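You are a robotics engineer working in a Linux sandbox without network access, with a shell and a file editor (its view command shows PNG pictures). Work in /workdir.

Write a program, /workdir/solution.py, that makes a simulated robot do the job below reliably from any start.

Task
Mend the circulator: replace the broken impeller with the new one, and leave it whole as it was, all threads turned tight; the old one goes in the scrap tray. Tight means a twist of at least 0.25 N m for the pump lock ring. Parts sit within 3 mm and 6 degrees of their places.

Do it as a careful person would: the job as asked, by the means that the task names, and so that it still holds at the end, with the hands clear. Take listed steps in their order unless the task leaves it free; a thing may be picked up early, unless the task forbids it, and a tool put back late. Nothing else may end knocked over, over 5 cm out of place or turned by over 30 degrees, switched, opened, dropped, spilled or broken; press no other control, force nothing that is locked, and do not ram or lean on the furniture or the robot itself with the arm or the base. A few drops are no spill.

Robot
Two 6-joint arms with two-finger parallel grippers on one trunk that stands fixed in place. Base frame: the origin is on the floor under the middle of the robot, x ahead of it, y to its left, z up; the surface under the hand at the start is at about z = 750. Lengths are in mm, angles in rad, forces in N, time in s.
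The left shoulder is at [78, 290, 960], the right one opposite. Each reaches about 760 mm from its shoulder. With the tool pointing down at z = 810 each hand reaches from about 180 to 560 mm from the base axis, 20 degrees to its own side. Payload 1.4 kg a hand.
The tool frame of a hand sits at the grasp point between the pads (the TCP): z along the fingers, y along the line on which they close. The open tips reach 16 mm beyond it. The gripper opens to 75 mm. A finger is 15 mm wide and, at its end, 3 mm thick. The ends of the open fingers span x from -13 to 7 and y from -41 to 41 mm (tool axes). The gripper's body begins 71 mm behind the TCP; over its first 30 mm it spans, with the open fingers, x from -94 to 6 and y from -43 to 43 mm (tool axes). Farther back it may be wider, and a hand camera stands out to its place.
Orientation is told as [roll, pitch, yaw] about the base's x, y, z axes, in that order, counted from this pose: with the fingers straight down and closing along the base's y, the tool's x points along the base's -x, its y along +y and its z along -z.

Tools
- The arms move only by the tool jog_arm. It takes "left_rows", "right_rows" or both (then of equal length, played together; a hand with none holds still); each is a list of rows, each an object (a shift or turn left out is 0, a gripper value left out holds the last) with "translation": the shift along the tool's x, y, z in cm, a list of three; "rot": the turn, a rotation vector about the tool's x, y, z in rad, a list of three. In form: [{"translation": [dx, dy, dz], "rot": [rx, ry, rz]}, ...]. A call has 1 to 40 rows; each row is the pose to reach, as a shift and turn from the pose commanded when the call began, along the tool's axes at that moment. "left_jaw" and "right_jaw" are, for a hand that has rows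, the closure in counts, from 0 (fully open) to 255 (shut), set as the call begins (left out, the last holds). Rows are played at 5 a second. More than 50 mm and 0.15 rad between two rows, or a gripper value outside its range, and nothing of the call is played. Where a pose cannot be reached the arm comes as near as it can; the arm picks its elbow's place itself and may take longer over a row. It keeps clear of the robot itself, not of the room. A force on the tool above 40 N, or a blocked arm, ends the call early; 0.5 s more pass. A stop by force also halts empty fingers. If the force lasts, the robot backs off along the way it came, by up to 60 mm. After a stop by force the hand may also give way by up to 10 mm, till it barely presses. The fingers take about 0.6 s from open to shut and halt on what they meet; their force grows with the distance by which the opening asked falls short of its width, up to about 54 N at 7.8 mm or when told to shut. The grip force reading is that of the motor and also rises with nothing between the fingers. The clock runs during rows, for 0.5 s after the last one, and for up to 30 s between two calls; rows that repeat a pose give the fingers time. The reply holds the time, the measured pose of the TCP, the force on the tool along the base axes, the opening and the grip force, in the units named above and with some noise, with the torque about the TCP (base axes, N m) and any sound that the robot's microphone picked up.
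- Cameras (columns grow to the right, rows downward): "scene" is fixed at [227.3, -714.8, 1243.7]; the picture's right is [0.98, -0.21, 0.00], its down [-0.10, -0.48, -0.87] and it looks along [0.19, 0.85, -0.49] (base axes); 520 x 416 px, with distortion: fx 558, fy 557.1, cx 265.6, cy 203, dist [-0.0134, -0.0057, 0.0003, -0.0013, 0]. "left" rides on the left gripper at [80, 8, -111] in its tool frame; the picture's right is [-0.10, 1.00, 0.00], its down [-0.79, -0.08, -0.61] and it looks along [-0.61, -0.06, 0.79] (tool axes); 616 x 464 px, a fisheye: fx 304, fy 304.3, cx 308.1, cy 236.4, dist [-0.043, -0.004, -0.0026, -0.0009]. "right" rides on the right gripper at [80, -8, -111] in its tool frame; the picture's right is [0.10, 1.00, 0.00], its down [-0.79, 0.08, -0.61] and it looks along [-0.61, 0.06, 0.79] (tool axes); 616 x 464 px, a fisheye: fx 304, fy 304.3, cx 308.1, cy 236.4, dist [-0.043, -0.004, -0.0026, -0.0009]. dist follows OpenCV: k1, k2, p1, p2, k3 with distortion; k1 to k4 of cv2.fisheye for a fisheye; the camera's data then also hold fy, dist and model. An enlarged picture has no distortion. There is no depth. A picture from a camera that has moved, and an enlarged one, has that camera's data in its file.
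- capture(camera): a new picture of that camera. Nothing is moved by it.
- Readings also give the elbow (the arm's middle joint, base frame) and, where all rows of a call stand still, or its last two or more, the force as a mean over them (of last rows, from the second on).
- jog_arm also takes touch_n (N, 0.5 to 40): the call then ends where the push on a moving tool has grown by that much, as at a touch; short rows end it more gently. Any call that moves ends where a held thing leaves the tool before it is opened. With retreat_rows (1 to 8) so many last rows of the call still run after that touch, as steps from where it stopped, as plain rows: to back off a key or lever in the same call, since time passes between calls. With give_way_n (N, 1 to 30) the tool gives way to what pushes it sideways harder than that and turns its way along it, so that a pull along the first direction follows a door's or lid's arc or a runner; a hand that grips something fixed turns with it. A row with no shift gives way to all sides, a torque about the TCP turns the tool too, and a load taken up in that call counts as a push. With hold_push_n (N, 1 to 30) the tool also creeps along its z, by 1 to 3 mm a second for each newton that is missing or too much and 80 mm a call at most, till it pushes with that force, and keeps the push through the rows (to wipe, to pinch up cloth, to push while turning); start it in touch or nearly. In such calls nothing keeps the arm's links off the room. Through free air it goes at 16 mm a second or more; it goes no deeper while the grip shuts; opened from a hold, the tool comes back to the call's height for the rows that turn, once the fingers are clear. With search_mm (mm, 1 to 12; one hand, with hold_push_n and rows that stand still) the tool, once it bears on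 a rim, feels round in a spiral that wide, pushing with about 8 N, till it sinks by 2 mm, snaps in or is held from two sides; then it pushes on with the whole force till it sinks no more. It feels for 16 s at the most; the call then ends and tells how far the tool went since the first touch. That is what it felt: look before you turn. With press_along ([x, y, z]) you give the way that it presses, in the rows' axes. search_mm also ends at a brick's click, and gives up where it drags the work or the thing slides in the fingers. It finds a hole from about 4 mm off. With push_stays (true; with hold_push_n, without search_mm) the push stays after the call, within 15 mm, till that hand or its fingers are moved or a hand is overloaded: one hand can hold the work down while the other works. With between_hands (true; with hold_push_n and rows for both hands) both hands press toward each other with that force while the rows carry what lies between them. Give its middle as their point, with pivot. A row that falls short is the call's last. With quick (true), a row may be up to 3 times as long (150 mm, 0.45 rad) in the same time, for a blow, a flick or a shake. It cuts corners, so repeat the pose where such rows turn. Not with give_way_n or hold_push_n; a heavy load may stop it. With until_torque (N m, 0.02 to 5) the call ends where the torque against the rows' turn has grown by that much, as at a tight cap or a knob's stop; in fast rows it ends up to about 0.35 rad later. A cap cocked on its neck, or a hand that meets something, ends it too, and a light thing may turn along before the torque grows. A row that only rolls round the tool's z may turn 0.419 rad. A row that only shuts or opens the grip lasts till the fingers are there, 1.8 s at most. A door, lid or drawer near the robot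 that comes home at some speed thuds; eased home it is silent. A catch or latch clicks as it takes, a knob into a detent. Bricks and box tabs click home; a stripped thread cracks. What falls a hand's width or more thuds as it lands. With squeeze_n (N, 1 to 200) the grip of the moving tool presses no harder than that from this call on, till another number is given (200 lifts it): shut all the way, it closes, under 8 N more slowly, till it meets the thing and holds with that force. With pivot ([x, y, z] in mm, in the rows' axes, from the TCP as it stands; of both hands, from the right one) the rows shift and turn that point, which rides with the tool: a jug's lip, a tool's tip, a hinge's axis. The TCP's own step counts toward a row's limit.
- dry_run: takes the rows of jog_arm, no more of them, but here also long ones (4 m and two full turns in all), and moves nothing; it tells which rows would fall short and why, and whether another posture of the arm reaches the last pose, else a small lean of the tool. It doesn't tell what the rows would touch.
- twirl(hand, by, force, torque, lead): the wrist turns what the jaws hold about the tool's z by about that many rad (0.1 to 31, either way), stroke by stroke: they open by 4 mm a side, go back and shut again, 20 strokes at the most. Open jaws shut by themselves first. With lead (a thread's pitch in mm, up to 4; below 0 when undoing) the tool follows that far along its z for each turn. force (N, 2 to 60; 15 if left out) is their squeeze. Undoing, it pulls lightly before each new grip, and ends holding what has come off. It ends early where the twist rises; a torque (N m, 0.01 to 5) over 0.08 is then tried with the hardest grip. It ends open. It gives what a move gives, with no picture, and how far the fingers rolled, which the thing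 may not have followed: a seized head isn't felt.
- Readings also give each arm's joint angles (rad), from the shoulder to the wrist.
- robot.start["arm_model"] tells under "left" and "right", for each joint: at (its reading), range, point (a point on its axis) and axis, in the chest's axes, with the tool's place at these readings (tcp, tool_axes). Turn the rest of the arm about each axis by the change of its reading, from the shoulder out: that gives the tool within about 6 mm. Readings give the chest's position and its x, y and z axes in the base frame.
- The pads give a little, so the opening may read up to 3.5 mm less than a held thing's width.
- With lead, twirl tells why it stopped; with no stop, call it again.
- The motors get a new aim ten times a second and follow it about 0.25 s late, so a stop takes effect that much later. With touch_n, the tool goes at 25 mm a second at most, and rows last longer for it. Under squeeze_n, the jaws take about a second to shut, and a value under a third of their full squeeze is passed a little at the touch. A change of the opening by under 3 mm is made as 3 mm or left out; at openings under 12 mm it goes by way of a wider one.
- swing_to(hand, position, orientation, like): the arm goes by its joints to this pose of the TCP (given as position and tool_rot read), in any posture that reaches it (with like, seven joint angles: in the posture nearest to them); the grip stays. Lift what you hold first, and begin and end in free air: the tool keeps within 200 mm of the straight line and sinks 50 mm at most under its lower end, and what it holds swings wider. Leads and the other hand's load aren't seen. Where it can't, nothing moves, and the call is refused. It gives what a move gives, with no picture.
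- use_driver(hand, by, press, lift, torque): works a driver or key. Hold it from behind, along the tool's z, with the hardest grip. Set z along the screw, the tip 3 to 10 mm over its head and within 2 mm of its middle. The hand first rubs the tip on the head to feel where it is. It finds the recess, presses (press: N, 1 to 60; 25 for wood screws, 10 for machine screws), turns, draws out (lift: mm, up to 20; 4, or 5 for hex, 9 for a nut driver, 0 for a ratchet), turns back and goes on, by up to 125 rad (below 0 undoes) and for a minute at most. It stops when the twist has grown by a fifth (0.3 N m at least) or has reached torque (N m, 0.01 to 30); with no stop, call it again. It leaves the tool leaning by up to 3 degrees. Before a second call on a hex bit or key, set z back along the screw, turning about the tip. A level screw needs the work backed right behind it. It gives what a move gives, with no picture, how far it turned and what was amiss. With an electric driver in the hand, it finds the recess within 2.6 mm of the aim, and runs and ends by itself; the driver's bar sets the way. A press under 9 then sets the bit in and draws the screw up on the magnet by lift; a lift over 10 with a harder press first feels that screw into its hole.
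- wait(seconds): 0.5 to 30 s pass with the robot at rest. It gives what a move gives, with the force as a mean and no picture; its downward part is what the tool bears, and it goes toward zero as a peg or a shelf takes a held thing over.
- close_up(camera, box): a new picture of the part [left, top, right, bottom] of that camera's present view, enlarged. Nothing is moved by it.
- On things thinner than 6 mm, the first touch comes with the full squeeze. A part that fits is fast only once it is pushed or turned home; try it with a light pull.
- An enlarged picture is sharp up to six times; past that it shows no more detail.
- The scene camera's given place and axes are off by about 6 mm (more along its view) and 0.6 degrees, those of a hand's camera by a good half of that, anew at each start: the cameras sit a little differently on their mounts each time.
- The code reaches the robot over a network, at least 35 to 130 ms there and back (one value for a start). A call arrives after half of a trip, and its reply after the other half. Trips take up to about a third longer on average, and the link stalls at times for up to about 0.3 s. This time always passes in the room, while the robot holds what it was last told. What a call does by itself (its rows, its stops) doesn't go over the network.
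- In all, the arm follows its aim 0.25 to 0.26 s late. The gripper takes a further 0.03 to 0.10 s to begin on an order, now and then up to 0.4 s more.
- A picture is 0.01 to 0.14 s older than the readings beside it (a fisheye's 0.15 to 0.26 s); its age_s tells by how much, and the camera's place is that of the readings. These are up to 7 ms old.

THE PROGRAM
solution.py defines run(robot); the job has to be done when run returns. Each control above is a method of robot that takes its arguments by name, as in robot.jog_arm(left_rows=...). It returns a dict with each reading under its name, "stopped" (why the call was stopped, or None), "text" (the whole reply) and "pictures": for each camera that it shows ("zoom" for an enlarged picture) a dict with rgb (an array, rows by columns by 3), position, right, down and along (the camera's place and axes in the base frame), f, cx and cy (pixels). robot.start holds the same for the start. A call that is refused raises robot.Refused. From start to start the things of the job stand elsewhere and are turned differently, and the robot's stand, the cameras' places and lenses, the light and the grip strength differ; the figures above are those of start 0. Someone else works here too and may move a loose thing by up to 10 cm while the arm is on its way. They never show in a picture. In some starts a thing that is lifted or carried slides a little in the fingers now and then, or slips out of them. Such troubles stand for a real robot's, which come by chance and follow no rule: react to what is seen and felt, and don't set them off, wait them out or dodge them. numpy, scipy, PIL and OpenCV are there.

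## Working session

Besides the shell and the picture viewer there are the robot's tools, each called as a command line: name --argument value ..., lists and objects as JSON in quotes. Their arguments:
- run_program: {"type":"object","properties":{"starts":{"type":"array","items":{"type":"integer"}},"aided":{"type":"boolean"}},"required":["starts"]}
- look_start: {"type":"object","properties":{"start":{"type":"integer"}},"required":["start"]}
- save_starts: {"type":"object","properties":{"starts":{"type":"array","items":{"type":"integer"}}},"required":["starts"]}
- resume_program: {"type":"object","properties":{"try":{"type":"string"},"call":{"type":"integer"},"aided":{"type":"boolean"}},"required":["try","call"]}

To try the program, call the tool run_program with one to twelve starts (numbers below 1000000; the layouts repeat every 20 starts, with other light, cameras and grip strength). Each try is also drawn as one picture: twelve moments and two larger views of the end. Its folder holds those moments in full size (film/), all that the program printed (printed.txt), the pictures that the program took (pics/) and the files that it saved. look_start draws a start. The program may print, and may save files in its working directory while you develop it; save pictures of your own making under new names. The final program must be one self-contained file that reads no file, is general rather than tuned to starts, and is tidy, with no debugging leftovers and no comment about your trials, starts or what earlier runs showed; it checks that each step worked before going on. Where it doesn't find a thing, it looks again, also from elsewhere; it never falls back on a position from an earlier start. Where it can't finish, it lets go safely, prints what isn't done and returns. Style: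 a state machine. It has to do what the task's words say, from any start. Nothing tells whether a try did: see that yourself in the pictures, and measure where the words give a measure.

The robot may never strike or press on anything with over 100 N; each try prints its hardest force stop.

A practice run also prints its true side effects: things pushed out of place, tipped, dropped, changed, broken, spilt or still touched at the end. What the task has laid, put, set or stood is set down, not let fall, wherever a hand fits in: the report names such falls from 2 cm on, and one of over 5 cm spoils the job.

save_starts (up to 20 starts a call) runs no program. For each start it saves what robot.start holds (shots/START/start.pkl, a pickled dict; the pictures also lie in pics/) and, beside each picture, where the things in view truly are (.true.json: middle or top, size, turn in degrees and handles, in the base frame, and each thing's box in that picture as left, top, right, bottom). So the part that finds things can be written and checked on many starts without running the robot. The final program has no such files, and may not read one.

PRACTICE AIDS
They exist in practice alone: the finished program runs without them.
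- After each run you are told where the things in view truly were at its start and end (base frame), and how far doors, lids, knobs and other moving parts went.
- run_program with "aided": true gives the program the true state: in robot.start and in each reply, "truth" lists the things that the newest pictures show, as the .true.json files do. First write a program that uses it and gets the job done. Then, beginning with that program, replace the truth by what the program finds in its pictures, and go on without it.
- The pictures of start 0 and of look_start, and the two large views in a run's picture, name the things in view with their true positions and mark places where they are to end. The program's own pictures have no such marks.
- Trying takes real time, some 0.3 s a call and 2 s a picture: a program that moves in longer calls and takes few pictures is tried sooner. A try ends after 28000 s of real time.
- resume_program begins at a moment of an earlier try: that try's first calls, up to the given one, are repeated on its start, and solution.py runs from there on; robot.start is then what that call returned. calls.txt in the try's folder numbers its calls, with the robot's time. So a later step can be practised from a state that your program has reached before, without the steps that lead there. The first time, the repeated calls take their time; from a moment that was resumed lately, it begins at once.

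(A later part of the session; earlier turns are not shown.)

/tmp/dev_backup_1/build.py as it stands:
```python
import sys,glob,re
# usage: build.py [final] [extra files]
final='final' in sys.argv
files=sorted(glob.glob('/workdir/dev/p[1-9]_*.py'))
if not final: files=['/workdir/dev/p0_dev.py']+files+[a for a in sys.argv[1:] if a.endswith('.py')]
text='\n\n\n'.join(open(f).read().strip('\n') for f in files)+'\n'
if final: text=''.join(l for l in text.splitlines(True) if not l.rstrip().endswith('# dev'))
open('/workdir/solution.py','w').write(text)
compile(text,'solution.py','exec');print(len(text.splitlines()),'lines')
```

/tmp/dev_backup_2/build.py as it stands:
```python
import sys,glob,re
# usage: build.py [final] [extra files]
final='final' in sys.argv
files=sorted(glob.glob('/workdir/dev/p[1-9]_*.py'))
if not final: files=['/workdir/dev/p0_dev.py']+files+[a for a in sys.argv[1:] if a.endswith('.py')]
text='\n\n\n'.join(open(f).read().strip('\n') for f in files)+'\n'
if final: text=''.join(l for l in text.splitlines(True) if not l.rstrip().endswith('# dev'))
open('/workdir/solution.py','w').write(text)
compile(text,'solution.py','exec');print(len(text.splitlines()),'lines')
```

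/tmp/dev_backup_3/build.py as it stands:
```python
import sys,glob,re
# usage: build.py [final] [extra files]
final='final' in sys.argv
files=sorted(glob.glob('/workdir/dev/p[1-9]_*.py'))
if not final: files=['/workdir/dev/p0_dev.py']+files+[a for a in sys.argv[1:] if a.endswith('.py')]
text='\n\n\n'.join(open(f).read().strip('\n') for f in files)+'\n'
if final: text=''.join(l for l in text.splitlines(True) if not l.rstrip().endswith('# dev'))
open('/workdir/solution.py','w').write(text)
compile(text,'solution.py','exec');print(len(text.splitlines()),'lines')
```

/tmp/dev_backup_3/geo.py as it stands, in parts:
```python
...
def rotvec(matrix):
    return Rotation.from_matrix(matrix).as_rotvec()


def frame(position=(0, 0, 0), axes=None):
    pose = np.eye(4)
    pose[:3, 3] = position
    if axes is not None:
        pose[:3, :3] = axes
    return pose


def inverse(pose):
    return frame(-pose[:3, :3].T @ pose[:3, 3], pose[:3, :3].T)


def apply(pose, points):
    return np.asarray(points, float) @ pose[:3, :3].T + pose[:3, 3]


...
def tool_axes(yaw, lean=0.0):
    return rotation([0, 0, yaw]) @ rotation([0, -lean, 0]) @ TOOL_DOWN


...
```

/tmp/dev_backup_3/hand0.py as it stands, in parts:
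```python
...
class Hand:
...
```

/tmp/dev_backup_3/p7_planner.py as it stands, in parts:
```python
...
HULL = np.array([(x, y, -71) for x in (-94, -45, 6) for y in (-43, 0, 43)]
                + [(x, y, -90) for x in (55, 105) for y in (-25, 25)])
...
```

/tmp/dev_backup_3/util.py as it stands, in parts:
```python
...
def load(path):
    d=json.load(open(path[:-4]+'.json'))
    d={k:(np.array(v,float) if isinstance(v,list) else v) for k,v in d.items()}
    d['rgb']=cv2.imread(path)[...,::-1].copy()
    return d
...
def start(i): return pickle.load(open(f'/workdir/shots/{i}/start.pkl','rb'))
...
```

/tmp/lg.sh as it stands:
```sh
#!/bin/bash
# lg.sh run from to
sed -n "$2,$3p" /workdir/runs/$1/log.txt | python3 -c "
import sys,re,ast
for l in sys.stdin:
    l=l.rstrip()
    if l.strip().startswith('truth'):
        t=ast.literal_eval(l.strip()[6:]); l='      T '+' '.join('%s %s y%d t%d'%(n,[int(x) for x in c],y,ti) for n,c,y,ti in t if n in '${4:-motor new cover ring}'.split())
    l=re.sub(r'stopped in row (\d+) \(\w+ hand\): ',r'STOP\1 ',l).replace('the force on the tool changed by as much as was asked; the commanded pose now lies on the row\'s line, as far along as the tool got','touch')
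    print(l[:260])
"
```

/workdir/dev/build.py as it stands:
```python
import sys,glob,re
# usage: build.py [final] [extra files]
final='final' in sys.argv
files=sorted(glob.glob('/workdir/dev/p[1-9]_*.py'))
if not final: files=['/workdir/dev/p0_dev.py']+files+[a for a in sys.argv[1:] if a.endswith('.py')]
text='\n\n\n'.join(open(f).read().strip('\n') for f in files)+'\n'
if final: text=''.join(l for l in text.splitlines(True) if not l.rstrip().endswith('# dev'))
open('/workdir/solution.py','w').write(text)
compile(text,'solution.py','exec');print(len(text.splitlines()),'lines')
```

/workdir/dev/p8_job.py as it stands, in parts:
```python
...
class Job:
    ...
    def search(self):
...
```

run_program --starts '[60,66,64,63]' --aided true

```text
start 60: the program ran to its end; ended at 1092 s after 568 calls; force stops 0; side effects: none; picture: runs/026_start60/film.png
truly, at the start (base frame, mm): circulator motor middle [446.0, -18.0, 792.0], turned -93.0 degrees; new impeller middle [429.0, 208.0, 772.0], turned 146.0 degrees; pump cover middle [446.0, -18.0, 841.0], turned -93.0 degrees; pump lock ring middle [446.0, -18.0, 828.0], turned -93.0 degrees; scrap top [438.0, -187.0, 754.0], turned -84.0 degrees; scrap tray middle [438.0, -187.0, 764.0], turned -84.0 degrees; impeller board middle [414.0, 181.0, 755.0], turned -79.0 degrees; circulator leaflet middle [638.0, 35.0, 883.0], turned -85.0 degrees
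truly, at the end (base frame, mm): circulator motor middle [446.0, -19.0, 792.0], turned -93.0 degrees; new impeller middle [446.0, -19.0, 828.0], turned 175.0 degrees; pump cover middle [446.0, -19.0, 841.0], turned -121.0 degrees; pump lock ring middle [446.0, -19.0, 828.0], turned 7.0 degrees; broken impeller middle [439.0, -187.0, 768.0], turned -102.0 degrees; scrap top [438.0, -187.0, 754.0], turned -84.0 degrees; impeller board middle [414.0, 181.0, 755.0], turned -79.0 degrees; scrap tray middle [438.0, -187.0, 764.0], turned -84.0 degrees
UNSCREW: the left hand was stopped: INDUCED SLIP ('UNSCREW', 'lock', 2, 1)
PARK: the right hand was stopped: INDUCED SLIP ('PARK', 'lock', 1, 0.8)
PARK: the right hand was stopped: INDUCED SLIP ('PARK', 'cover', 1, 0.8)
TAKE: the right hand was stopped: INDUCED SLIP ('TAKE', 'old', 2, 1)
FIT: the left hand was stopped: INDUCED SLIP ('FIT', 'new', 1, 0.4)
The circulator has its new impeller and is tight; the old one is in the scrap tray.

start 66: the program ran to its end; ended at 1238 s after 593 calls; force stops 0; side effects: none; picture: runs/026_start66/film.png
truly, at the start (base frame, mm): circulator motor middle [424.0, -1.0, 792.0], turned -97.0 degrees; new impeller middle [373.0, 179.0, 772.0], turned -132.0 degrees; pump cover middle [424.0, -1.0, 841.0], turned -97.0 degrees; pump lock ring middle [424.0, -1.0, 828.0], turned -97.0 degrees; scrap top [315.0, -186.0, 754.0], turned -82.0 degrees; scrap tray middle [315.0, -186.0, 764.0], turned -82.0 degrees; impeller board middle [362.0, 160.0, 755.0], turned -97.0 degrees; circulator leaflet middle [626.0, 55.0, 883.0], turned -89.0 degrees
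truly, at the end (base frame, mm): circulator motor middle [424.0, -1.0, 792.0], turned -97.0 degrees; new impeller middle [424.0, -1.0, 828.0], turned -131.0 degrees; pump cover middle [424.0, -1.0, 841.0], turned -92.0 degrees; pump lock ring middle [424.0, -1.0, 828.0], turned -170.0 degrees; broken impeller middle [319.0, -188.0, 768.0], turned -100.0 degrees; scrap top [315.0, -186.0, 754.0], turned -82.0 degrees; scrap tray middle [315.0, -186.0, 764.0], turned -82.0 degrees; impeller board middle [362.0, 160.0, 755.0], turned -97.0 degrees
truly, parts that move: pizza box left lid wing turns from 90 (shut) to 0 (open) degrees: 0 at the start, 0 to 0 on the way, 0 at the end; pizza box lid turns from 90 (shut) to 0 (open) degrees: 0 at the start, 0 to 0 on the way, 0 at the end; spray bottle trigger turns from 0 (shut) to 20 (open) degrees: -0 at the start, -0 to -0 on the way, -0 at the end; pizza box back wall turns from 90 (shut) to 0 (open) degrees: -0 at the start, -0 to -0 on the way, -0 at the end
UNSCREW: the lock ring has slipped
TAKE: the cover has slipped
TAKE: the old impeller has slipped
TAKE: the left hand was stopped: INDUCED SLIP ('TAKE', 'new', 1, 0.3)
FIT: the right hand was stopped: INDUCED SLIP ('FIT', 'lock', 1, 0.5)
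TAKE: the right hand falls short
The circulator has its new impeller and is tight; the old one is in the scrap tray.

start 64: the program ran to its end; ended at 895 s after 501 calls; force stops 0; side effects: none; picture: runs/026_start64/film.png
truly, at the start (base frame, mm): circulator motor middle [373.0, 4.0, 792.0], turned -97.0 degrees; new impeller middle [374.0, 192.0, 772.0], turned -93.0 degrees; pump cover middle [373.0, 4.0, 841.0], turned -97.0 degrees; pump lock ring middle [373.0, 4.0, 828.0], turned -97.0 degrees; scrap top [420.0, -193.0, 754.0], turned -82.0 degrees; impeller board middle [374.0, 192.0, 755.0], turned -93.0 degrees; scrap tray middle [420.0, -193.0, 764.0], turned -82.0 degrees; circulator leaflet middle [632.0, 67.0, 883.0], turned -88.0 degrees
truly, at the end (base frame, mm): circulator motor middle [373.0, 4.0, 792.0], turned -97.0 degrees; pump cover middle [373.0, 4.0, 841.0], turned -99.0 degrees; pump lock ring middle [373.0, 4.0, 828.0], turned 124.0 degrees; broken impeller middle [423.0, -192.0, 768.0], turned -100.0 degrees; scrap top [420.0, -193.0, 754.0], turned -82.0 degrees; impeller board middle [374.0, 192.0, 755.0], turned -93.0 degrees; scrap tray middle [420.0, -193.0, 764.0], turned -82.0 degrees
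TAKE: the cover is stuck
TAKE: the old impeller is stuck
SCRAP: the right hand was stopped: INDUCED SLIP ('SCRAP', 'old', 1, 0.9)
FIT: the left hand was stopped: INDUCED SLIP ('FIT', 'lock', 2, 1)
The circulator has its new impeller and is tight; the old one is in the scrap tray.

start 63: the program ran to its end; ended at 2728 s after 682 calls; force stops 0; side effects: none; picture: runs/026_start63/film.png
truly, at the start (base frame, mm): circulator motor middle [415.0, -14.0, 792.0], turned -83.0 degrees; new impeller middle [452.0, 173.0, 772.0], turned -102.0 degrees; pump cover middle [415.0, -14.0, 841.0], turned -83.0 degrees; pump lock ring middle [415.0, -14.0, 828.0], turned -83.0 degrees; scrap top [477.0, -192.0, 754.0], turned -89.0 degrees; scrap tray middle [477.0, -192.0, 764.0], turned -89.0 degrees; impeller board middle [469.0, 170.0, 755.0], turned -91.0 degrees; circulator leaflet middle [684.0, 131.0, 883.0], turned -83.0 degrees
truly, at the end (base frame, mm): circulator motor middle [415.0, -14.0, 792.0], turned -83.0 degrees; new impeller middle [415.0, -14.0, 828.0], turned -102.0 degrees; pump cover middle [369.0, 181.0, 769.0], turned -96.0 degrees; pump lock ring middle [353.0, -189.0, 758.0], turned -96.0 degrees; broken impeller middle [479.0, -196.0, 768.0], turned 28.0 degrees; scrap top [477.0, -193.0, 754.0], turned -89.0 degrees; scrap tray middle [477.0, -193.0, 764.0], turned -89.0 degrees; impeller board middle [468.0, 170.0, 755.0], turned -91.0 degrees
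truly, parts that move: pizza box lid flap turns from 90 (shut) to 0 (open) degrees: 0 at the start, 0 to 0 on the way, 0 at the end; pizza box left lid wing turns from 90 (shut) to 0 (open) degrees: 0 at the start, 0 to 0 on the way, 0 at the end; pizza box left back ear turns from 90 (shut) to 0 (open) degrees: 0 at the start, 0 to 0 on the way, 0 at the end
TAKE: the right hand was stopped: INDUCED SLIP ('TAKE', 'cover', 2, 1)
SCRAP: the right hand was stopped: INDUCED SLIP ('SCRAP', 'old', 1, 0.45)
TAKE: the left hand was stopped: INDUCED SLIP ('TAKE', 'new', 1, 1)
FIT: the left hand was stopped: INDUCED SLIP ('FIT', 'cover', 1, 0.4)
TAKE: the cover is not where it was
SEARCH: the cover is not to be found
TAKE: the cover is not where it was
SEARCH: the cover is not to be found
TAKE: the cover is not where it was
SEARCH: the cover is not to be found
TAKE: the cover is not where it was
SEARCH: the cover is not to be found
TAKE: the cover is not where it was
SEARCH: the cover is not to be found
TAKE: the cover is not where it was
SEARCH: the cover is not to be found
TAKE: the cover is not where it was
Not finished: the cover is not fitted, the lock ring is not fitted, the lock ring is not tight.
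```

```bash
cd /workdir; grep -nE "^==|TROUBLE|SLIP \(" runs/026_start63/log.txt | grep -v INDUCED | cut -c1-150 | sed -n 34,60p; n=$(grep -n "SLIP ('FIT', 'cover'" runs/026_start63/log.txt | tail -1 | cut -d: -f1); /tmp/lg.sh 026_start63 $n $((n+60)) "motor cover"; grep -n "falls short" -B12 runs/026_start66/log.txt | cut -c1-250
```

```text
424:== CHOOSE new impeller call 262 t544
425:== TAKE new impeller call 262 t544
449:== CHOOSE new impeller call 277 t577
450:== FIT new impeller call 277 t577
487:== CHOOSE new impeller call 300 t601
488:== TAKE cover call 300 t601
511:== CHOOSE cover call 315 t623
512:== FIT cover call 315 t623
516:   SLIP ('FIT', 'cover', 1, 0.4)
518:== RECOVER cover call 318 t628
523:== CHOOSE cover call 322 t633
524:== SEARCH cover call 322 t633
566:== CHOOSE cover call 345 t755
567:== TAKE cover call 345 t755
578:   TROUBLE the cover is not where it was
579:== RECOVER cover call 348 t759
583:== CHOOSE cover call 351 t775
584:== SEARCH cover call 351 t775
627:   TROUBLE the cover is not to be found
628:== RECOVER cover call 373 t921
632:== CHOOSE cover call 376 t938
633:== SEARCH cover call 376 t938
675:== CHOOSE cover call 399 t1078
676:== TAKE cover call 399 t1078
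687:   TROUBLE the cover is not where it was
688:== RECOVER cover call 402 t1080
692:== CHOOSE cover call 405 t1096
   TROUBLE the left hand was stopped: INDUCED SLIP ('FIT', 'cover', 1, 0.4)
== RECOVER cover call 318 t628
      #319 t629 l 3 {'squeeze_n': 200, 'left_jaw': 85} at [414.3 178.  895.8] miss [-0.1 -0.3  0. ] [0.  0.  0.1] F [0.0, -0.7, -0.3] T [-0.01, 0.01, 0.02] gap 50.0 lee 0.66
      #320 t630 l 2  at [414.3 178.  895.8] miss [0. 0. 0.] [0. 0. 0.] F [-0.5, -0.5, 0.3] T [0.01, 0.0, -0.01] gap 50.0 lee 0.66
      #321 t633 l 9  at [302.5 141.7 999.5] miss [ 2.5  1.7 -0.5] [ 0.   0.2 -0.1] F [-0.3, -0.4, -0.4] T [-0.01, 0.02, -0.02] gap 50.0 lee 0.39
   fit 121 (121) pump 0.83 434
== CHOOSE cover call 322 t633
== SEARCH cover call 322 t633
      #323 t634 l 3  at [ 300.2  138.5 1000.9] miss [ 0.2 -1.5  0.9] [-0.2  0.2 -0.2] F [0.9, -1.0, 0.4] T [-0.05, -0.01, 0.01] gap 50.0 lee 0.38
   fit 122 (122) pump 0.85 443
   fit 123 (122) cover 0.54 117
   fit 124 (124) cover 0.38 83
   fit 125 (124) cover 0.35 73
      #326 t649 l 7  at [258.3 239.1 962.4] miss [-1.7 -0.9  2.4] [ 0.4 -0.1  0.2] F [-1.4, -1.2, 0.3] T [0.02, -0.04, 0.04] gap 50.0 lee 0.44
   fit 126 (126) pump 0.7 355
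   fit 127 (126) cover 0.51 103
   fit 128 (128) cover 0.56 114
   fit 129 (128) cover 0.56 115
      #329 t663 l 11  at [330.   50.9 959.1] miss [-0.   0.9 -0.9] [-0.3 -0.5  0.1] F [-1.5, 0.6, -0.3] T [-0.02, 0.04, -0.01] gap 50.0 lee 0.48
   fit 130 (130) pump 0.28 145
   fit 131 (130) pump 0.87 450
   fit 132 (130) cover 0.5 80
      #331 t675 l 8  at [209.9 119.4 961.7] miss [-0.1 -0.6  1.7] [ 0.4  0.  -0.4] F [0.2, -0.8, 1.1] T [0.02, -0.01, -0.01] gap 50.0 lee 0.31
   fit 133 (133) pump 0.88 260
   fit 134 (133) cover 0.41 101
      #333 t694 l 11  at [249.4 330.8 978.2] miss [-0.6  0.8 -1.8] [0.1 0.1 0.2] F [-0.2, -1.0, 0.0] T [0.02, 0.0, 0.02] gap 50.0 lee 0.29
      #334 t697 r 10  at [ 300.3 -142.2  998.6] miss [ 0.3 -2.2 -1.4] [0.2 0.4 0.1] F [-0.4, -1.0, -0.3] T [0.03, 0.0, 0.02] gap 25.8 lee 0.47
   fit 135 (135) pump 0.88 437
   fit 136 (135) cover 0.49 118
   fit 137 (137) cover 0.25 61
   fit 138 (137) cover 0.27 65
      #337 t711 r 8  at [ 258.9 -238.6  962.2] miss [-1.1  1.4  2.2] [-0.4 -0.3  0. ] F [1.2, 1.6, 0.4] T [-0.03, 0.02, -0.03] gap 25.8 lee 0.50
   fit 139 (139) pump 0.9 383
   fit 140 (139) cover 0.44 101
      #339 t724 r 11  at [330.4 -51.1 959.1] miss [ 0.4 -1.1 -0.9] [ 0.5 -0.3 -0.3] F [-0.4, -0.5, -0.4] T [0.01, -0.03, -0.05] gap 25.8 lee 0.56
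   fit 141 (141) pump 0.16 81
   fit 142 (141) pump 0.93 460
   fit 143 (141) cover 0.43 93
      #341 t737 r 8  at [ 212.8 -117.8  961.4] miss [2.8 2.2 1.4] [-0.4  0.3  0.2] F [0.1, 0.3, 0.2] T [-0.03, -0.01, 0.05] gap 25.8 lee 0.37
   fit 144 (144) pump 0.96 286
   fit 145 (144) cover 0.44 102
   plan right 0.2 0.0
      #343 t752 r 3 {'squeeze_n': 200, 'right_jaw': 85} at [ 210.5 -108.3  962.9] miss [-1.2 -0.1 -0.6] [-0.1 -0.  -0. ] F [-0.6, 0.3, 1.3] T [0.02, 0.0, 0.03] gap 49.8 lee 0.37
      #344 t755 r 12  at [408.9 -16.5 910.8] miss [-1.4  0.1  2.8] [ 0.5 -0.2 -0.3] F [-0.8, -1.1, 0.8] T [-0.01, 0.0, 0.0] gap 49.8 lee 0.38
   fit 146 (146) pump 0.82 382
   fit 147 (146) cover 0.59 136
   fit 148 (146) cover 0.6 138
   look cover from pump [-1.67 -0.47 71.48] tilt [-6.49  0.8 ] in tool [17.02 10.34 85.29] error [-4.37 -6.79 -2.99] [-2.4  -0.06 -5.  ]
      T motor [415, -14, 792] y-83 t0 cover [369, 181, 769] y-96 t117
== CHOOSE cover call 345 t755
== TAKE cover call 345 t755
   plan right 0.2 0.0
      #346 t759 r 3  at [404.1 -18.8 902.8] miss [-1.  -2.2 -5.2] [-0.6  1.   0.3] F [0.8, -0.3, 0.2] T [-0.01, -0.02, 0.02] gap 49.8 lee 0.43
   fit 149 (149) pump 0.82 391
   fit 150 (149) cover 0.51 114
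   fit 151 (149) cover 0.46 105
   fit 152 (152) cover 0.45 95
   fit 153 (152) cover 0.51 121
   fit 154 (152) cover 0.44 66
   look cover from pump [-1.67 -0.47 71.48] tilt [-6.49  0.8 ] in tool [18.32  4.7  78.55] error [-1.97 -7.86 -3.73] [-2.41  0.12 -5.15]
      T motor [415, -14, 792] y-83 t0 cover [369, 181, 769] y-96 t117
715-   look lock ring from pump [-104.45   30.22    4.82] tilt [ 0.09 -1.95] in tool [18.27 -3.63 50.06] error [ 1.32 -3.15 -8.19] [-3.75  4.01  0.58]
716-      truth [('motor', [424.0, -1.0, 792.0], -97.0, 0), ('new', [424.0, 0.0, 828.0], -131.0, 0), ('cover', [424.0, 0.0, 841.0], -90.0, 0), ('ring', [331.0, 16.0, 758.0], 128.0, 0), ('tray', [315.0, -186.0, 764.0], -82.0, 0), ('broken', [319.0, -1
717-      #442 t999 r 2  at [317.1  38.4 801.7] miss [-1.2  2.   7.1] [-0.3  0.4  0. ] F [0.1, 1.1, 0.4] T [-0.01, 0.0, 0.02] gap 74.9 lee 0.76 right hand out of reach, approached as far as the arm can: row 1 (row 1: the arm would meet the robot's bo
718-      #443 t1000 r 2  at [318.6  36.9 791.4] miss [0.3 0.5 0.8] [ 0.  -0.2 -0.2] F [-0.5, 1.4, 0.0] T [-0.02, 0.02, -0.02] gap 74.9 lee 0.77
719-   fit 191 (191) lock ring 0.76 141
720-   look lock ring from pump [-104.45   29.66    4.58] tilt [-0.04 -2.16] in tool [13.03 -1.6  34.83] error [ 1.32 -3.15 -8.19] [-3.75  4.01  0.58]
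721-      truth [('motor', [424.0, -1.0, 792.0], -97.0, 0), ('new', [424.0, 0.0, 828.0], -131.0, 0), ('cover', [424.0, 0.0, 841.0], -90.0, 0), ('ring', [331.0, 16.0, 758.0], 128.0, 0), ('tray', [315.0, -186.0, 764.0], -82.0, 0), ('broken', [319.0, -1
722-      #445 t1002 r 2  at [317.9  35.6 783.4] miss [-0.4 -0.2  1.1] [-0.1 -0.1 -0.2] F [-0.2, -0.2, 0.0] T [0.03, 0.01, -0.03] gap 74.9 lee 0.78
723-      #446 t1003 r 2  at [318.8  36.1 777.6] miss [ 0.5  0.3 -0.2] [0.2 0.2 0.2] F [-0.8, -1.1, -0.2] T [-0.01, 0.0, -0.01] gap 74.9 lee 0.79
724-      #447 t1004 r 2  at [317.5  35.  773.8] miss [-0.8 -0.8 -1. ] [-0.1  0.3 -0. ] F [-1.0, -0.6, 0.4] T [0.0, -0.03, 0.02] gap 74.9 lee 0.79
725-      #448 t1005 r 3 {'squeeze_n': 200, 'right_jaw': 255} at [317.7  34.9 773.8] miss [ 0.2 -0.1  0. ] [ 0.2 -0.1  0.1] F [-0.5, 0.7, 1.4] T [-0.05, 0.02, -0.02] gap 58.0 lee 0.79
726-      #449 t1006 r 13  at [317.2  34.8 773.9] miss [  -0.5   -0.1 -134.1] [-0.1  0.   0.1] F [-1.0, -2.3, -1.0] T [0.02, -0.02, -0.02] gap 58.0 lee 0.79 right hand out of reach, approached as far as the arm can: row 1 (row 1: the arm would meet t
727:   TROUBLE the right hand falls short
```

```bash
cd /workdir; sed -n 700,745p runs/026_start66/log.txt | grep -v truth | cut -c1-480; grep -l "would meet" runs/02[1-6]*/log.txt | xargs grep -c "would meet"
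```

```text
== TAKE lock ring call 433 t973
   plan right 0.5 0.0
      #434 t989 r 10  at [330.4  22.1 909.7] miss [-0.2 -3.5  1.7] [-0.1  0.   0.1] F [-0.9, -0.4, 0.6] T [-0.02, 0.01, 0.02] gap 74.9 lee 0.66
   fit 187 (187) lock ring 0.08 16
   fit 188 (187) lock ring 0.85 174
   look lock ring from pump [-104.93   31.95    4.16] tilt [ 0.48 -1.74] in tool [ 82.04  16.93 132.32] error [ 1.32 -3.15 -8.19] [-3.75  4.01  0.58]
      #436 t992 r 3  at [318.7  40.5 910.1] miss [0.7 2.3 2.1] [-0.2 -0.1 -0. ] F [-0.2, -0.7, 0.1] T [-0.01, -0.02, 0.02] gap 74.9 lee 0.64
   fit 189 (189) lock ring 0.89 181
   look lock ring from pump [-106.13   32.66    3.85] tilt [ 0.66 -1.86] in tool [ 70.9   -5.09 139.21] error [ 1.32 -3.15 -8.19] [-3.75  4.01  0.58]
      #438 t994 r 3  at [317.1  39.5 905.4] miss [ 0.3  0.6 -2.6] [-0.2 -0.1 -0.3] F [-0.2, -0.8, 0.6] T [-0.01, -0.01, 0.02] gap 74.9 lee 0.65
      #439 t996 r 8  at [317.8  39.  814.7] miss [1.  0.1 3. ] [ 0.5 -0.   0.1] F [-0.4, -0.1, 0.2] T [0.0, -0.01, 0.01] gap 74.9 lee 0.76
      #440 t997 r 2  at [316.7  38.8 807.7] miss [-0.1 -0.1  0. ] [0.2 0.1 0. ] F [0.1, -0.2, 0.4] T [-0.02, -0.03, 0.01] gap 74.9 lee 0.76
   fit 190 (190) lock ring 0.78 158
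   look lock ring from pump [-104.45   30.22    4.82] tilt [ 0.09 -1.95] in tool [18.27 -3.63 50.06] error [ 1.32 -3.15 -8.19] [-3.75  4.01  0.58]
      #442 t999 r 2  at [317.1  38.4 801.7] miss [-1.2  2.   7.1] [-0.3  0.4  0. ] F [0.1, 1.1, 0.4] T [-0.01, 0.0, 0.02] gap 74.9 lee 0.76 right hand out of reach, approached as far as the arm can: row 1 (row 1: the arm would meet the robot's body; short by 9.0 mm and 0.0 rad)
      #443 t1000 r 2  at [318.6  36.9 791.4] miss [0.3 0.5 0.8] [ 0.  -0.2 -0.2] F [-0.5, 1.4, 0.0] T [-0.02, 0.02, -0.02] gap 74.9 lee 0.77
   fit 191 (191) lock ring 0.76 141
   look lock ring from pump [-104.45   29.66    4.58] tilt [-0.04 -2.16] in tool [13.03 -1.6  34.83] error [ 1.32 -3.15 -8.19] [-3.75  4.01  0.58]
      #445 t1002 r 2  at [317.9  35.6 783.4] miss [-0.4 -0.2  1.1] [-0.1 -0.1 -0.2] F [-0.2, -0.2, 0.0] T [0.03, 0.01, -0.03] gap 74.9 lee 0.78
      #446 t1003 r 2  at [318.8  36.1 777.6] miss [ 0.5  0.3 -0.2] [0.2 0.2 0.2] F [-0.8, -1.1, -0.2] T [-0.01, 0.0, -0.01] gap 74.9 lee 0.79
      #447 t1004 r 2  at [317.5  35.  773.8] miss [-0.8 -0.8 -1. ] [-0.1  0.3 -0. ] F [-1.0, -0.6, 0.4] T [0.0, -0.03, 0.02] gap 74.9 lee 0.79
      #448 t1005 r 3 {'squeeze_n': 200, 'right_jaw': 255} at [317.7  34.9 773.8] miss [ 0.2 -0.1  0. ] [ 0.2 -0.1  0.1] F [-0.5, 0.7, 1.4] T [-0.05, 0.02, -0.02] gap 58.0 lee 0.79
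      #449 t1006 r 13  at [317.2  34.8 773.9] miss [  -0.5   -0.1 -134.1] [-0.1  0.   0.1] F [-1.0, -2.3, -1.0] T [0.02, -0.02, -0.02] gap 58.0 lee 0.79 right hand out of reach, approached as far as the arm can: row 1 (row 1: the arm would meet the robot's body; short by 7.0 mm and 0.0 rad)
   TROUBLE the right hand falls short
== RECOVER lock ring call 449 t1006
      #450 t1007 r 15  at [316.5  33.  779. ] miss [  -0.7   -1.8 -129. ] [-0.2  0.2 -0. ] F [-0.1, 0.1, -0.8] T [-0.01, -0.01, -0.03] gap 58.0 lee 0.79 right hand out of reach, approached as far as the arm can: row 1 (row 1: the arm would meet the robot's body; short by 4.0 mm and 0.0 rad)
      #451 t1010 r 15  at [ 300.1 -139.1  999.6] miss [ 0.1  0.9 -0.4] [-0.1 -0.2 -0.1] F [0.4, -0.4, -0.1] T [0.01, 0.02, -0.01] gap 58.0 lee 0.49
   fit 192 (192) pump 0.87 386
== CHOOSE lock ring call 452 t1010
== FIT lock ring call 452 t1010
      #453 t1014 r 13  at [426.5   2.  913.9] miss [-0.4  0.6  5.9] [ 0.3 -0.5 -0.3] F [-0.2, -0.8, -0.3] T [-0.02, -0.02, -0.01] gap 58.0 lee 0.56
   fit 193 (193) pump 0.29 106
   fit 194 (193) pump 0.89 340
   fit 195 (195) lock ring 0.72 99
   look lock ring from pump [  6.29  -4.11 140.04] tilt [-0.73  1.04] in tool [ 3.42  0.39 19.48] error [  7.19  -8.52 -13.37] [-3.97  3.38  0.27]
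      #456 t1018 r 4  at [425.8   0.3 875.1] miss [-1.2  0.4 -0.5] [-0.1  0.3  0.6] F [-1.1, -1.1, -0.6] T [0.03, -0.01, 0.0] gap 58.0 lee 0.61
      #457 t1019 r 2  at [427.6  -0.4 871.8] miss [ 0.6 -0.3  0.2] [0.1 0.1 0.1] F [0.5, 0.7, 0.2] T [-0.02, 0.03, -0.03] gap 58.0 lee 0.62
   fit 196 (196) pump 0.92 411
   fit 197 (197) lock ring 0.77 106
   look lock ring from pump [  1.55  -1.48 103.45] tilt [ 0.04 -0.17] in tool [ 3.69  0.24 19.68] error [  8.04  -9.26 -12.88] [-3.97  3.39  0.22]
runs/023_start42/log.txt:3
runs/023_start44/log.txt:2
runs/024_start64/log.txt:2
runs/026_start64/log.txt:2
runs/026_start66/log.txt:3
```

```bash
cd /workdir; for r in 023_start42 023_start44 024_start64 026_start64; do echo "--- $r"; awk '/^==/{s=$0} /plan /{p=$0} /would meet/{print s, p; print substr($0,1,420)}' runs/$r/log.txt; done; python3 - <<'E'
import pickle,numpy as np
np.set_printoptions(precision=1,suppress=True,linewidth=200)
s=pickle.load(open('/workdir/shots/0/start.pkl','rb'))
for k,v in s['arm_model']['right'].items(): print(k,np.array(v))
E
```

```text
--- 023_start42
== PARK cover call 147 t265    plan right 0.3 0.0
      #151 t275 r 13 {'touch_n': 4} at [293.7 -22.4 785. ] miss [ 0.4 -0.5 13.7] [0. 0. 0.] F [0.0, -1.4, -0.3] T [0.01, 0.04, 0.01] gap 25.7 lee 0.83 right hand out of reach, approached as far as the arm can: row 9 (row 9: the arm would meet the robot's body; short by 5.0 mm and 0.0 rad)
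== PARK cover call 147 t265    plan right 0.3 0.0
      #152 t276 r 6 {'touch_n': 4} at [293.7 -22.4 784.9] miss [ 0.   0.  13.6] [0. 0. 0.] F [0.1, 0.1, 0.6] T [-0.02, 0.0, -0.02] gap 25.7 lee 0.83 right hand out of reach, approached as far as the arm can: row 1 (row 1: the arm would meet the robot's body; short by 3.0 mm and 0.0 rad)
== TAKE cover call 222 t369    plan right 0.3 0.0
      #237 t388 r 2  at [292.1 -21.5 780.3] miss [-0.9 -0.1  2.1] [-0.1  0.1 -0. ] F [0.1, -0.1, 0.0] T [0.05, 0.04, 0.01] gap 49.8 lee 0.83 right hand out of reach, approached as far as the arm can: row 1 (row 1: the arm would meet the robot's body; short by 3.0 mm and 0.0 rad)
--- 023_start44
== PARK lock ring call 102 t201    plan left 0.2 0.0
      #106 t211 l 12 {'touch_n': 4} at [271.7 119.1 769.6] miss [-0.5  0.5  8.4] [ 0.2  0.2 -0.1] F [0.3, 0.4, 0.0] T [0.0, 0.01, 0.02] gap 58.5 lee 0.96 left hand out of reach, approached as far as the arm can: row 11 (row 11: the arm would meet the robot's body; short by 4.0 mm and 0.0 rad) stopped in row 11 (left hand): the force on the tool changed by as much as was asked; the commanded pose now lies on the row's
== TAKE lock ring call 239 t392    plan left 0.2 0.3
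      #252 t408 l 2  at [265.1 115.  771.1] miss [ 0.3 -0.7  1.6] [ 0.  -0.1 -0. ] F [0.1, 0.2, 0.3] T [0.0, 0.0, -0.01] gap 75.0 lee 0.99 left hand out of reach, approached as far as the arm can: row 1 (row 1: the arm would meet the robot's body; short by 3.0 mm and 0.0 rad)
--- 024_start64
== PARK lock ring call 102 t207    plan left 0.2 0.0
      #106 t216 l 12 {'touch_n': 4} at [270.  117.4 768.2] miss [-1.   0.2  7.1] [ 0.3  0.2 -0. ] F [-0.1, -0.9, 0.5] T [0.02, -0.01, 0.01] gap 58.5 lee 0.96 left hand out of reach, approached as far as the arm can: row 11 (row 11: the arm would meet the robot's body; short by 5.0 mm and 0.0 rad) stopped in row 12 (left hand): the force on the tool changed by as much as was asked; the commanded pose now lies on the r
== PARK lock ring call 102 t207    plan left 0.2 0.0
      #107 t218 l 5 {'touch_n': 4} at [270.3 117.  768.5] miss [ 0.3 -0.4 10.3] [-0.1 -0.1 -0. ] F [-0.2, 0.7, 0.3] T [0.0, 0.0, 0.01] gap 58.5 lee 0.96 left hand out of reach, approached as far as the arm can: row 3 (row 3: the arm would meet the robot's body; short by 3.0 mm and 0.0 rad) stopped in row 3 (left hand): the force on the tool changed by as much as was asked; the commanded pose now lies on the row's lin
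--- 026_start64
== PARK lock ring call 102 t220    plan left 0.2 0.0
      #106 t230 l 12 {'touch_n': 4} at [270. 119. 768.] miss [-0.4  0.2  6.9] [-0.1 -0.1 -0.1] F [-1.3, 0.0, 1.1] T [0.02, 0.05, 0.01] gap 58.5 lee 0.97 left hand out of reach, approached as far as the arm can: row 11 (row 11: the arm would meet the robot's body; short by 6.0 mm and 0.0 rad)
== PARK lock ring call 102 t220    plan left 0.2 0.0
      #107 t231 l 5 {'touch_n': 4} at [270. 119. 768.] miss [ 0.  0. 10.] [0. 0. 0.] F [-0.2, 1.5, 2.0] T [0.04, 0.02, 0.01] gap 58.5 lee 0.97 left hand out of reach, approached as far as the arm can: row 2 (row 2: the arm would meet the robot's body; short by 4.0 mm and 0.0 rad)
at [0.5 0.2 0.  1.6 1.4 1.6 0.5]
range [[-2.6  3. ]
 [-1.5  2.1]
 [ 0.   0. ]
 [ 0.   3.1]
 [-1.5  1.5]
 [ 0.   3.1]
 [-2.1  2.1]]
point [[  60.  -300.   -40.9]
 [  77.4 -290.1    0. ]
 [  77.4 -290.1    0. ]
 [ 129.5 -260.4  257.1]
 [ 348.7 -135.8  263.4]
 [ 383.  -116.3  189.4]
 [ 348.5 -135.8  154.1]]
axis [[ 0.   0.   1. ]
 [-0.5  0.9  0. ]
 [ 0.   0.   0. ]
 [-0.5  0.9  0. ]
 [-0.5  0.9  0. ]
 [-0.9 -0.5  0. ]
 [-0.   0.  -1. ]]
slides [False False False False False False False]
tcp [ 304.2 -135.6   23.2]
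tool_axes [[-1. -0.  0.]
 [-0.  1.  0.]
 [-0.  0. -1.]]
```

```bash
cd /workdir; cat > dev/x_dry.py <<'E'
def run(robot):
    import re
    for side, ys in (('right', (40, -100, -300)), ('left', (120,))):
        hand = Hand(robot, side)
        for y in ys:
            for lean, yaw in ((0.1, 0), (0.3, 0), (0.5, 0), (0.3, 0.8), (0.3, -0.8)):
                out = []
                for z in (765, 785, 805, 825, 845):
                    xs = np.arange(380, 180, -5.0)
                    poses = [frame((x, y, z), tool_axes(yaw, lean)) for x in xs]
                    steps = [inverse(hand.reading) @ p for p in poses]
                    r = robot.dry_run(**{side + '_rows': [{'translation': (s[:3, 3] / 10).tolist(), 'rot': rotvec(s[:3, :3]).tolist()} for s in steps]})
                    m = re.search(r'row (\d+): ([^;]*)', r['text'])
                    if m:
                        p = poses[int(m[1]) - 1]; h = apply(p, HULL); c = h[h[:, 0].argmin()]
                        out.append('z%d x%d (%d,%d) %s' % (z, p[0, 3], c[0], c[2], m[2][-12:]))
                    else: out.append('z%d ok' % z)
                print(side, y, lean, yaw, ' | '.join(out))
    print(r['text'])
E
python3 dev/build.py dev/x_dry.py
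```

```text
1488 lines
```

run_program --starts '[66]' --aided true

```text
start 66: the program ran to its end; ended at 8 s after 100 calls; force stops 0; side effects: none; picture: runs/027_start66/film.png
truly, at the start (base frame, mm): circulator motor middle [424.0, -1.0, 792.0], turned -97.0 degrees; new impeller middle [373.0, 179.0, 772.0], turned -132.0 degrees; pump cover middle [424.0, -1.0, 841.0], turned -97.0 degrees; pump lock ring middle [424.0, -1.0, 828.0], turned -97.0 degrees; scrap top [315.0, -186.0, 754.0], turned -82.0 degrees; scrap tray middle [315.0, -186.0, 764.0], turned -82.0 degrees; impeller board middle [362.0, 160.0, 755.0], turned -97.0 degrees; circulator leaflet middle [626.0, 55.0, 883.0], turned -89.0 degrees
truly, at the end (base frame, mm): circulator motor middle [424.0, -1.0, 792.0], turned -97.0 degrees; new impeller middle [373.0, 179.0, 772.0], turned -132.0 degrees; pump cover middle [424.0, -1.0, 841.0], turned -97.0 degrees; pump lock ring middle [424.0, -1.0, 828.0], turned -97.0 degrees; scrap top [315.0, -186.0, 754.0], turned -82.0 degrees; scrap tray middle [315.0, -186.0, 764.0], turned -82.0 degrees; impeller board middle [362.0, 160.0, 755.0], turned -97.0 degrees; circulator leaflet middle [626.0, 55.0, 883.0], turned -89.0 degrees
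right -100 0.3 0 z765 x295 (168,819) robot's body | z785 x190 (63,839) robot's body | z805 ok | z825 ok | z845 ok
right -100 0.5 0 z765 x305 (169,793) robot's body | z785 x310 (174,813) robot's body | z805 x295 (159,833) robot's body | z825 x185 (49,853) robot's body | z845 ok
right -100 0.3 0.8 z765 x250 (143,819) robot's body | z785 x220 (113,839) robot's body | z805 x220 (113,859) robot's body | z825 x210 (103,879) robot's body | z845 x200 (93,899) robot's body
right -100 0.3 -0.8 z765 x265 (158,819) robot's body | z785 x220 (113,839) robot's body | z805 x220 (113,859) robot's body | z825 x210 (103,879) robot's body | z845 x200 (93,899) robot's body
right -300 0.1 0 z765 x210 (96,844) robot's body | z785 x210 (96,864) robot's body | z805 x215 (101,884) robot's body | z825 x230 (116,904) robot's body | z845 x235 (121,924) robot's body
right -300 0.3 0 z765 x295 (168,819) robot's body | z785 x230 (103,839) robot's body | z805 x230 (103,859) robot's body | z825 x240 (113,879) robot's body | z845 x250 (123,899) robot's body
right -300 0.5 0 z765 x305 (169,793) robot's body | z785 x305 (169,813) robot's body | z805 x295 (159,833) robot's body | z825 x245 (109,853) robot's body | z845 x255 (119,873) robot's body
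right -300 0.3 0.8 z765 x255 (148,819) robot's body | z785 x225 (118,839) robot's body | z805 x220 (113,859) robot's body | z825 x210 (103,879) robot's body | z845 x200 (93,899) robot's body
right -300 0.3 -0.8 z765 x265 (158,819) robot's body | z785 x220 (113,839) robot's body | z805 x215 (108,859) robot's body | z825 x210 (103,879) robot's body | z845 x200 (93,899) robot's body
left 120 0.1 0 z765 ok | z785 ok | z805 ok | z825 ok | z845 ok
left 120 0.3 0 z765 x295 (168,819) robot's body | z785 x195 (68,839) robot's body | z805 ok | z825 ok | z845 ok
left 120 0.5 0 z765 x305 (169,793) robot's body | z785 x305 (169,813) robot's body | z805 x295 (159,833) robot's body | z825 x185 (49,853) robot's body | z845 ok
left 120 0.3 0.8 z765 x265 (158,819) robot's body | z785 x220 (113,839) robot's body | z805 x220 (113,859) robot's body | z825 x210 (103,879) robot's body | z845 x200 (93,899) robot's body
left 120 0.3 -0.8 z765 x250 (143,819) robot's body | z785 x220 (113,839) robot's body | z805 x220 (113,859) robot's body | z825 x210 (103,879) robot's body | z845 x200 (93,899) robot's body
left hand would fall short: row 37, 38, 39, 40 (row 37: the arm would meet the robot's body; short by 4.0 mm and 0.0 rad; no clear posture reaches the last pose from here)
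```

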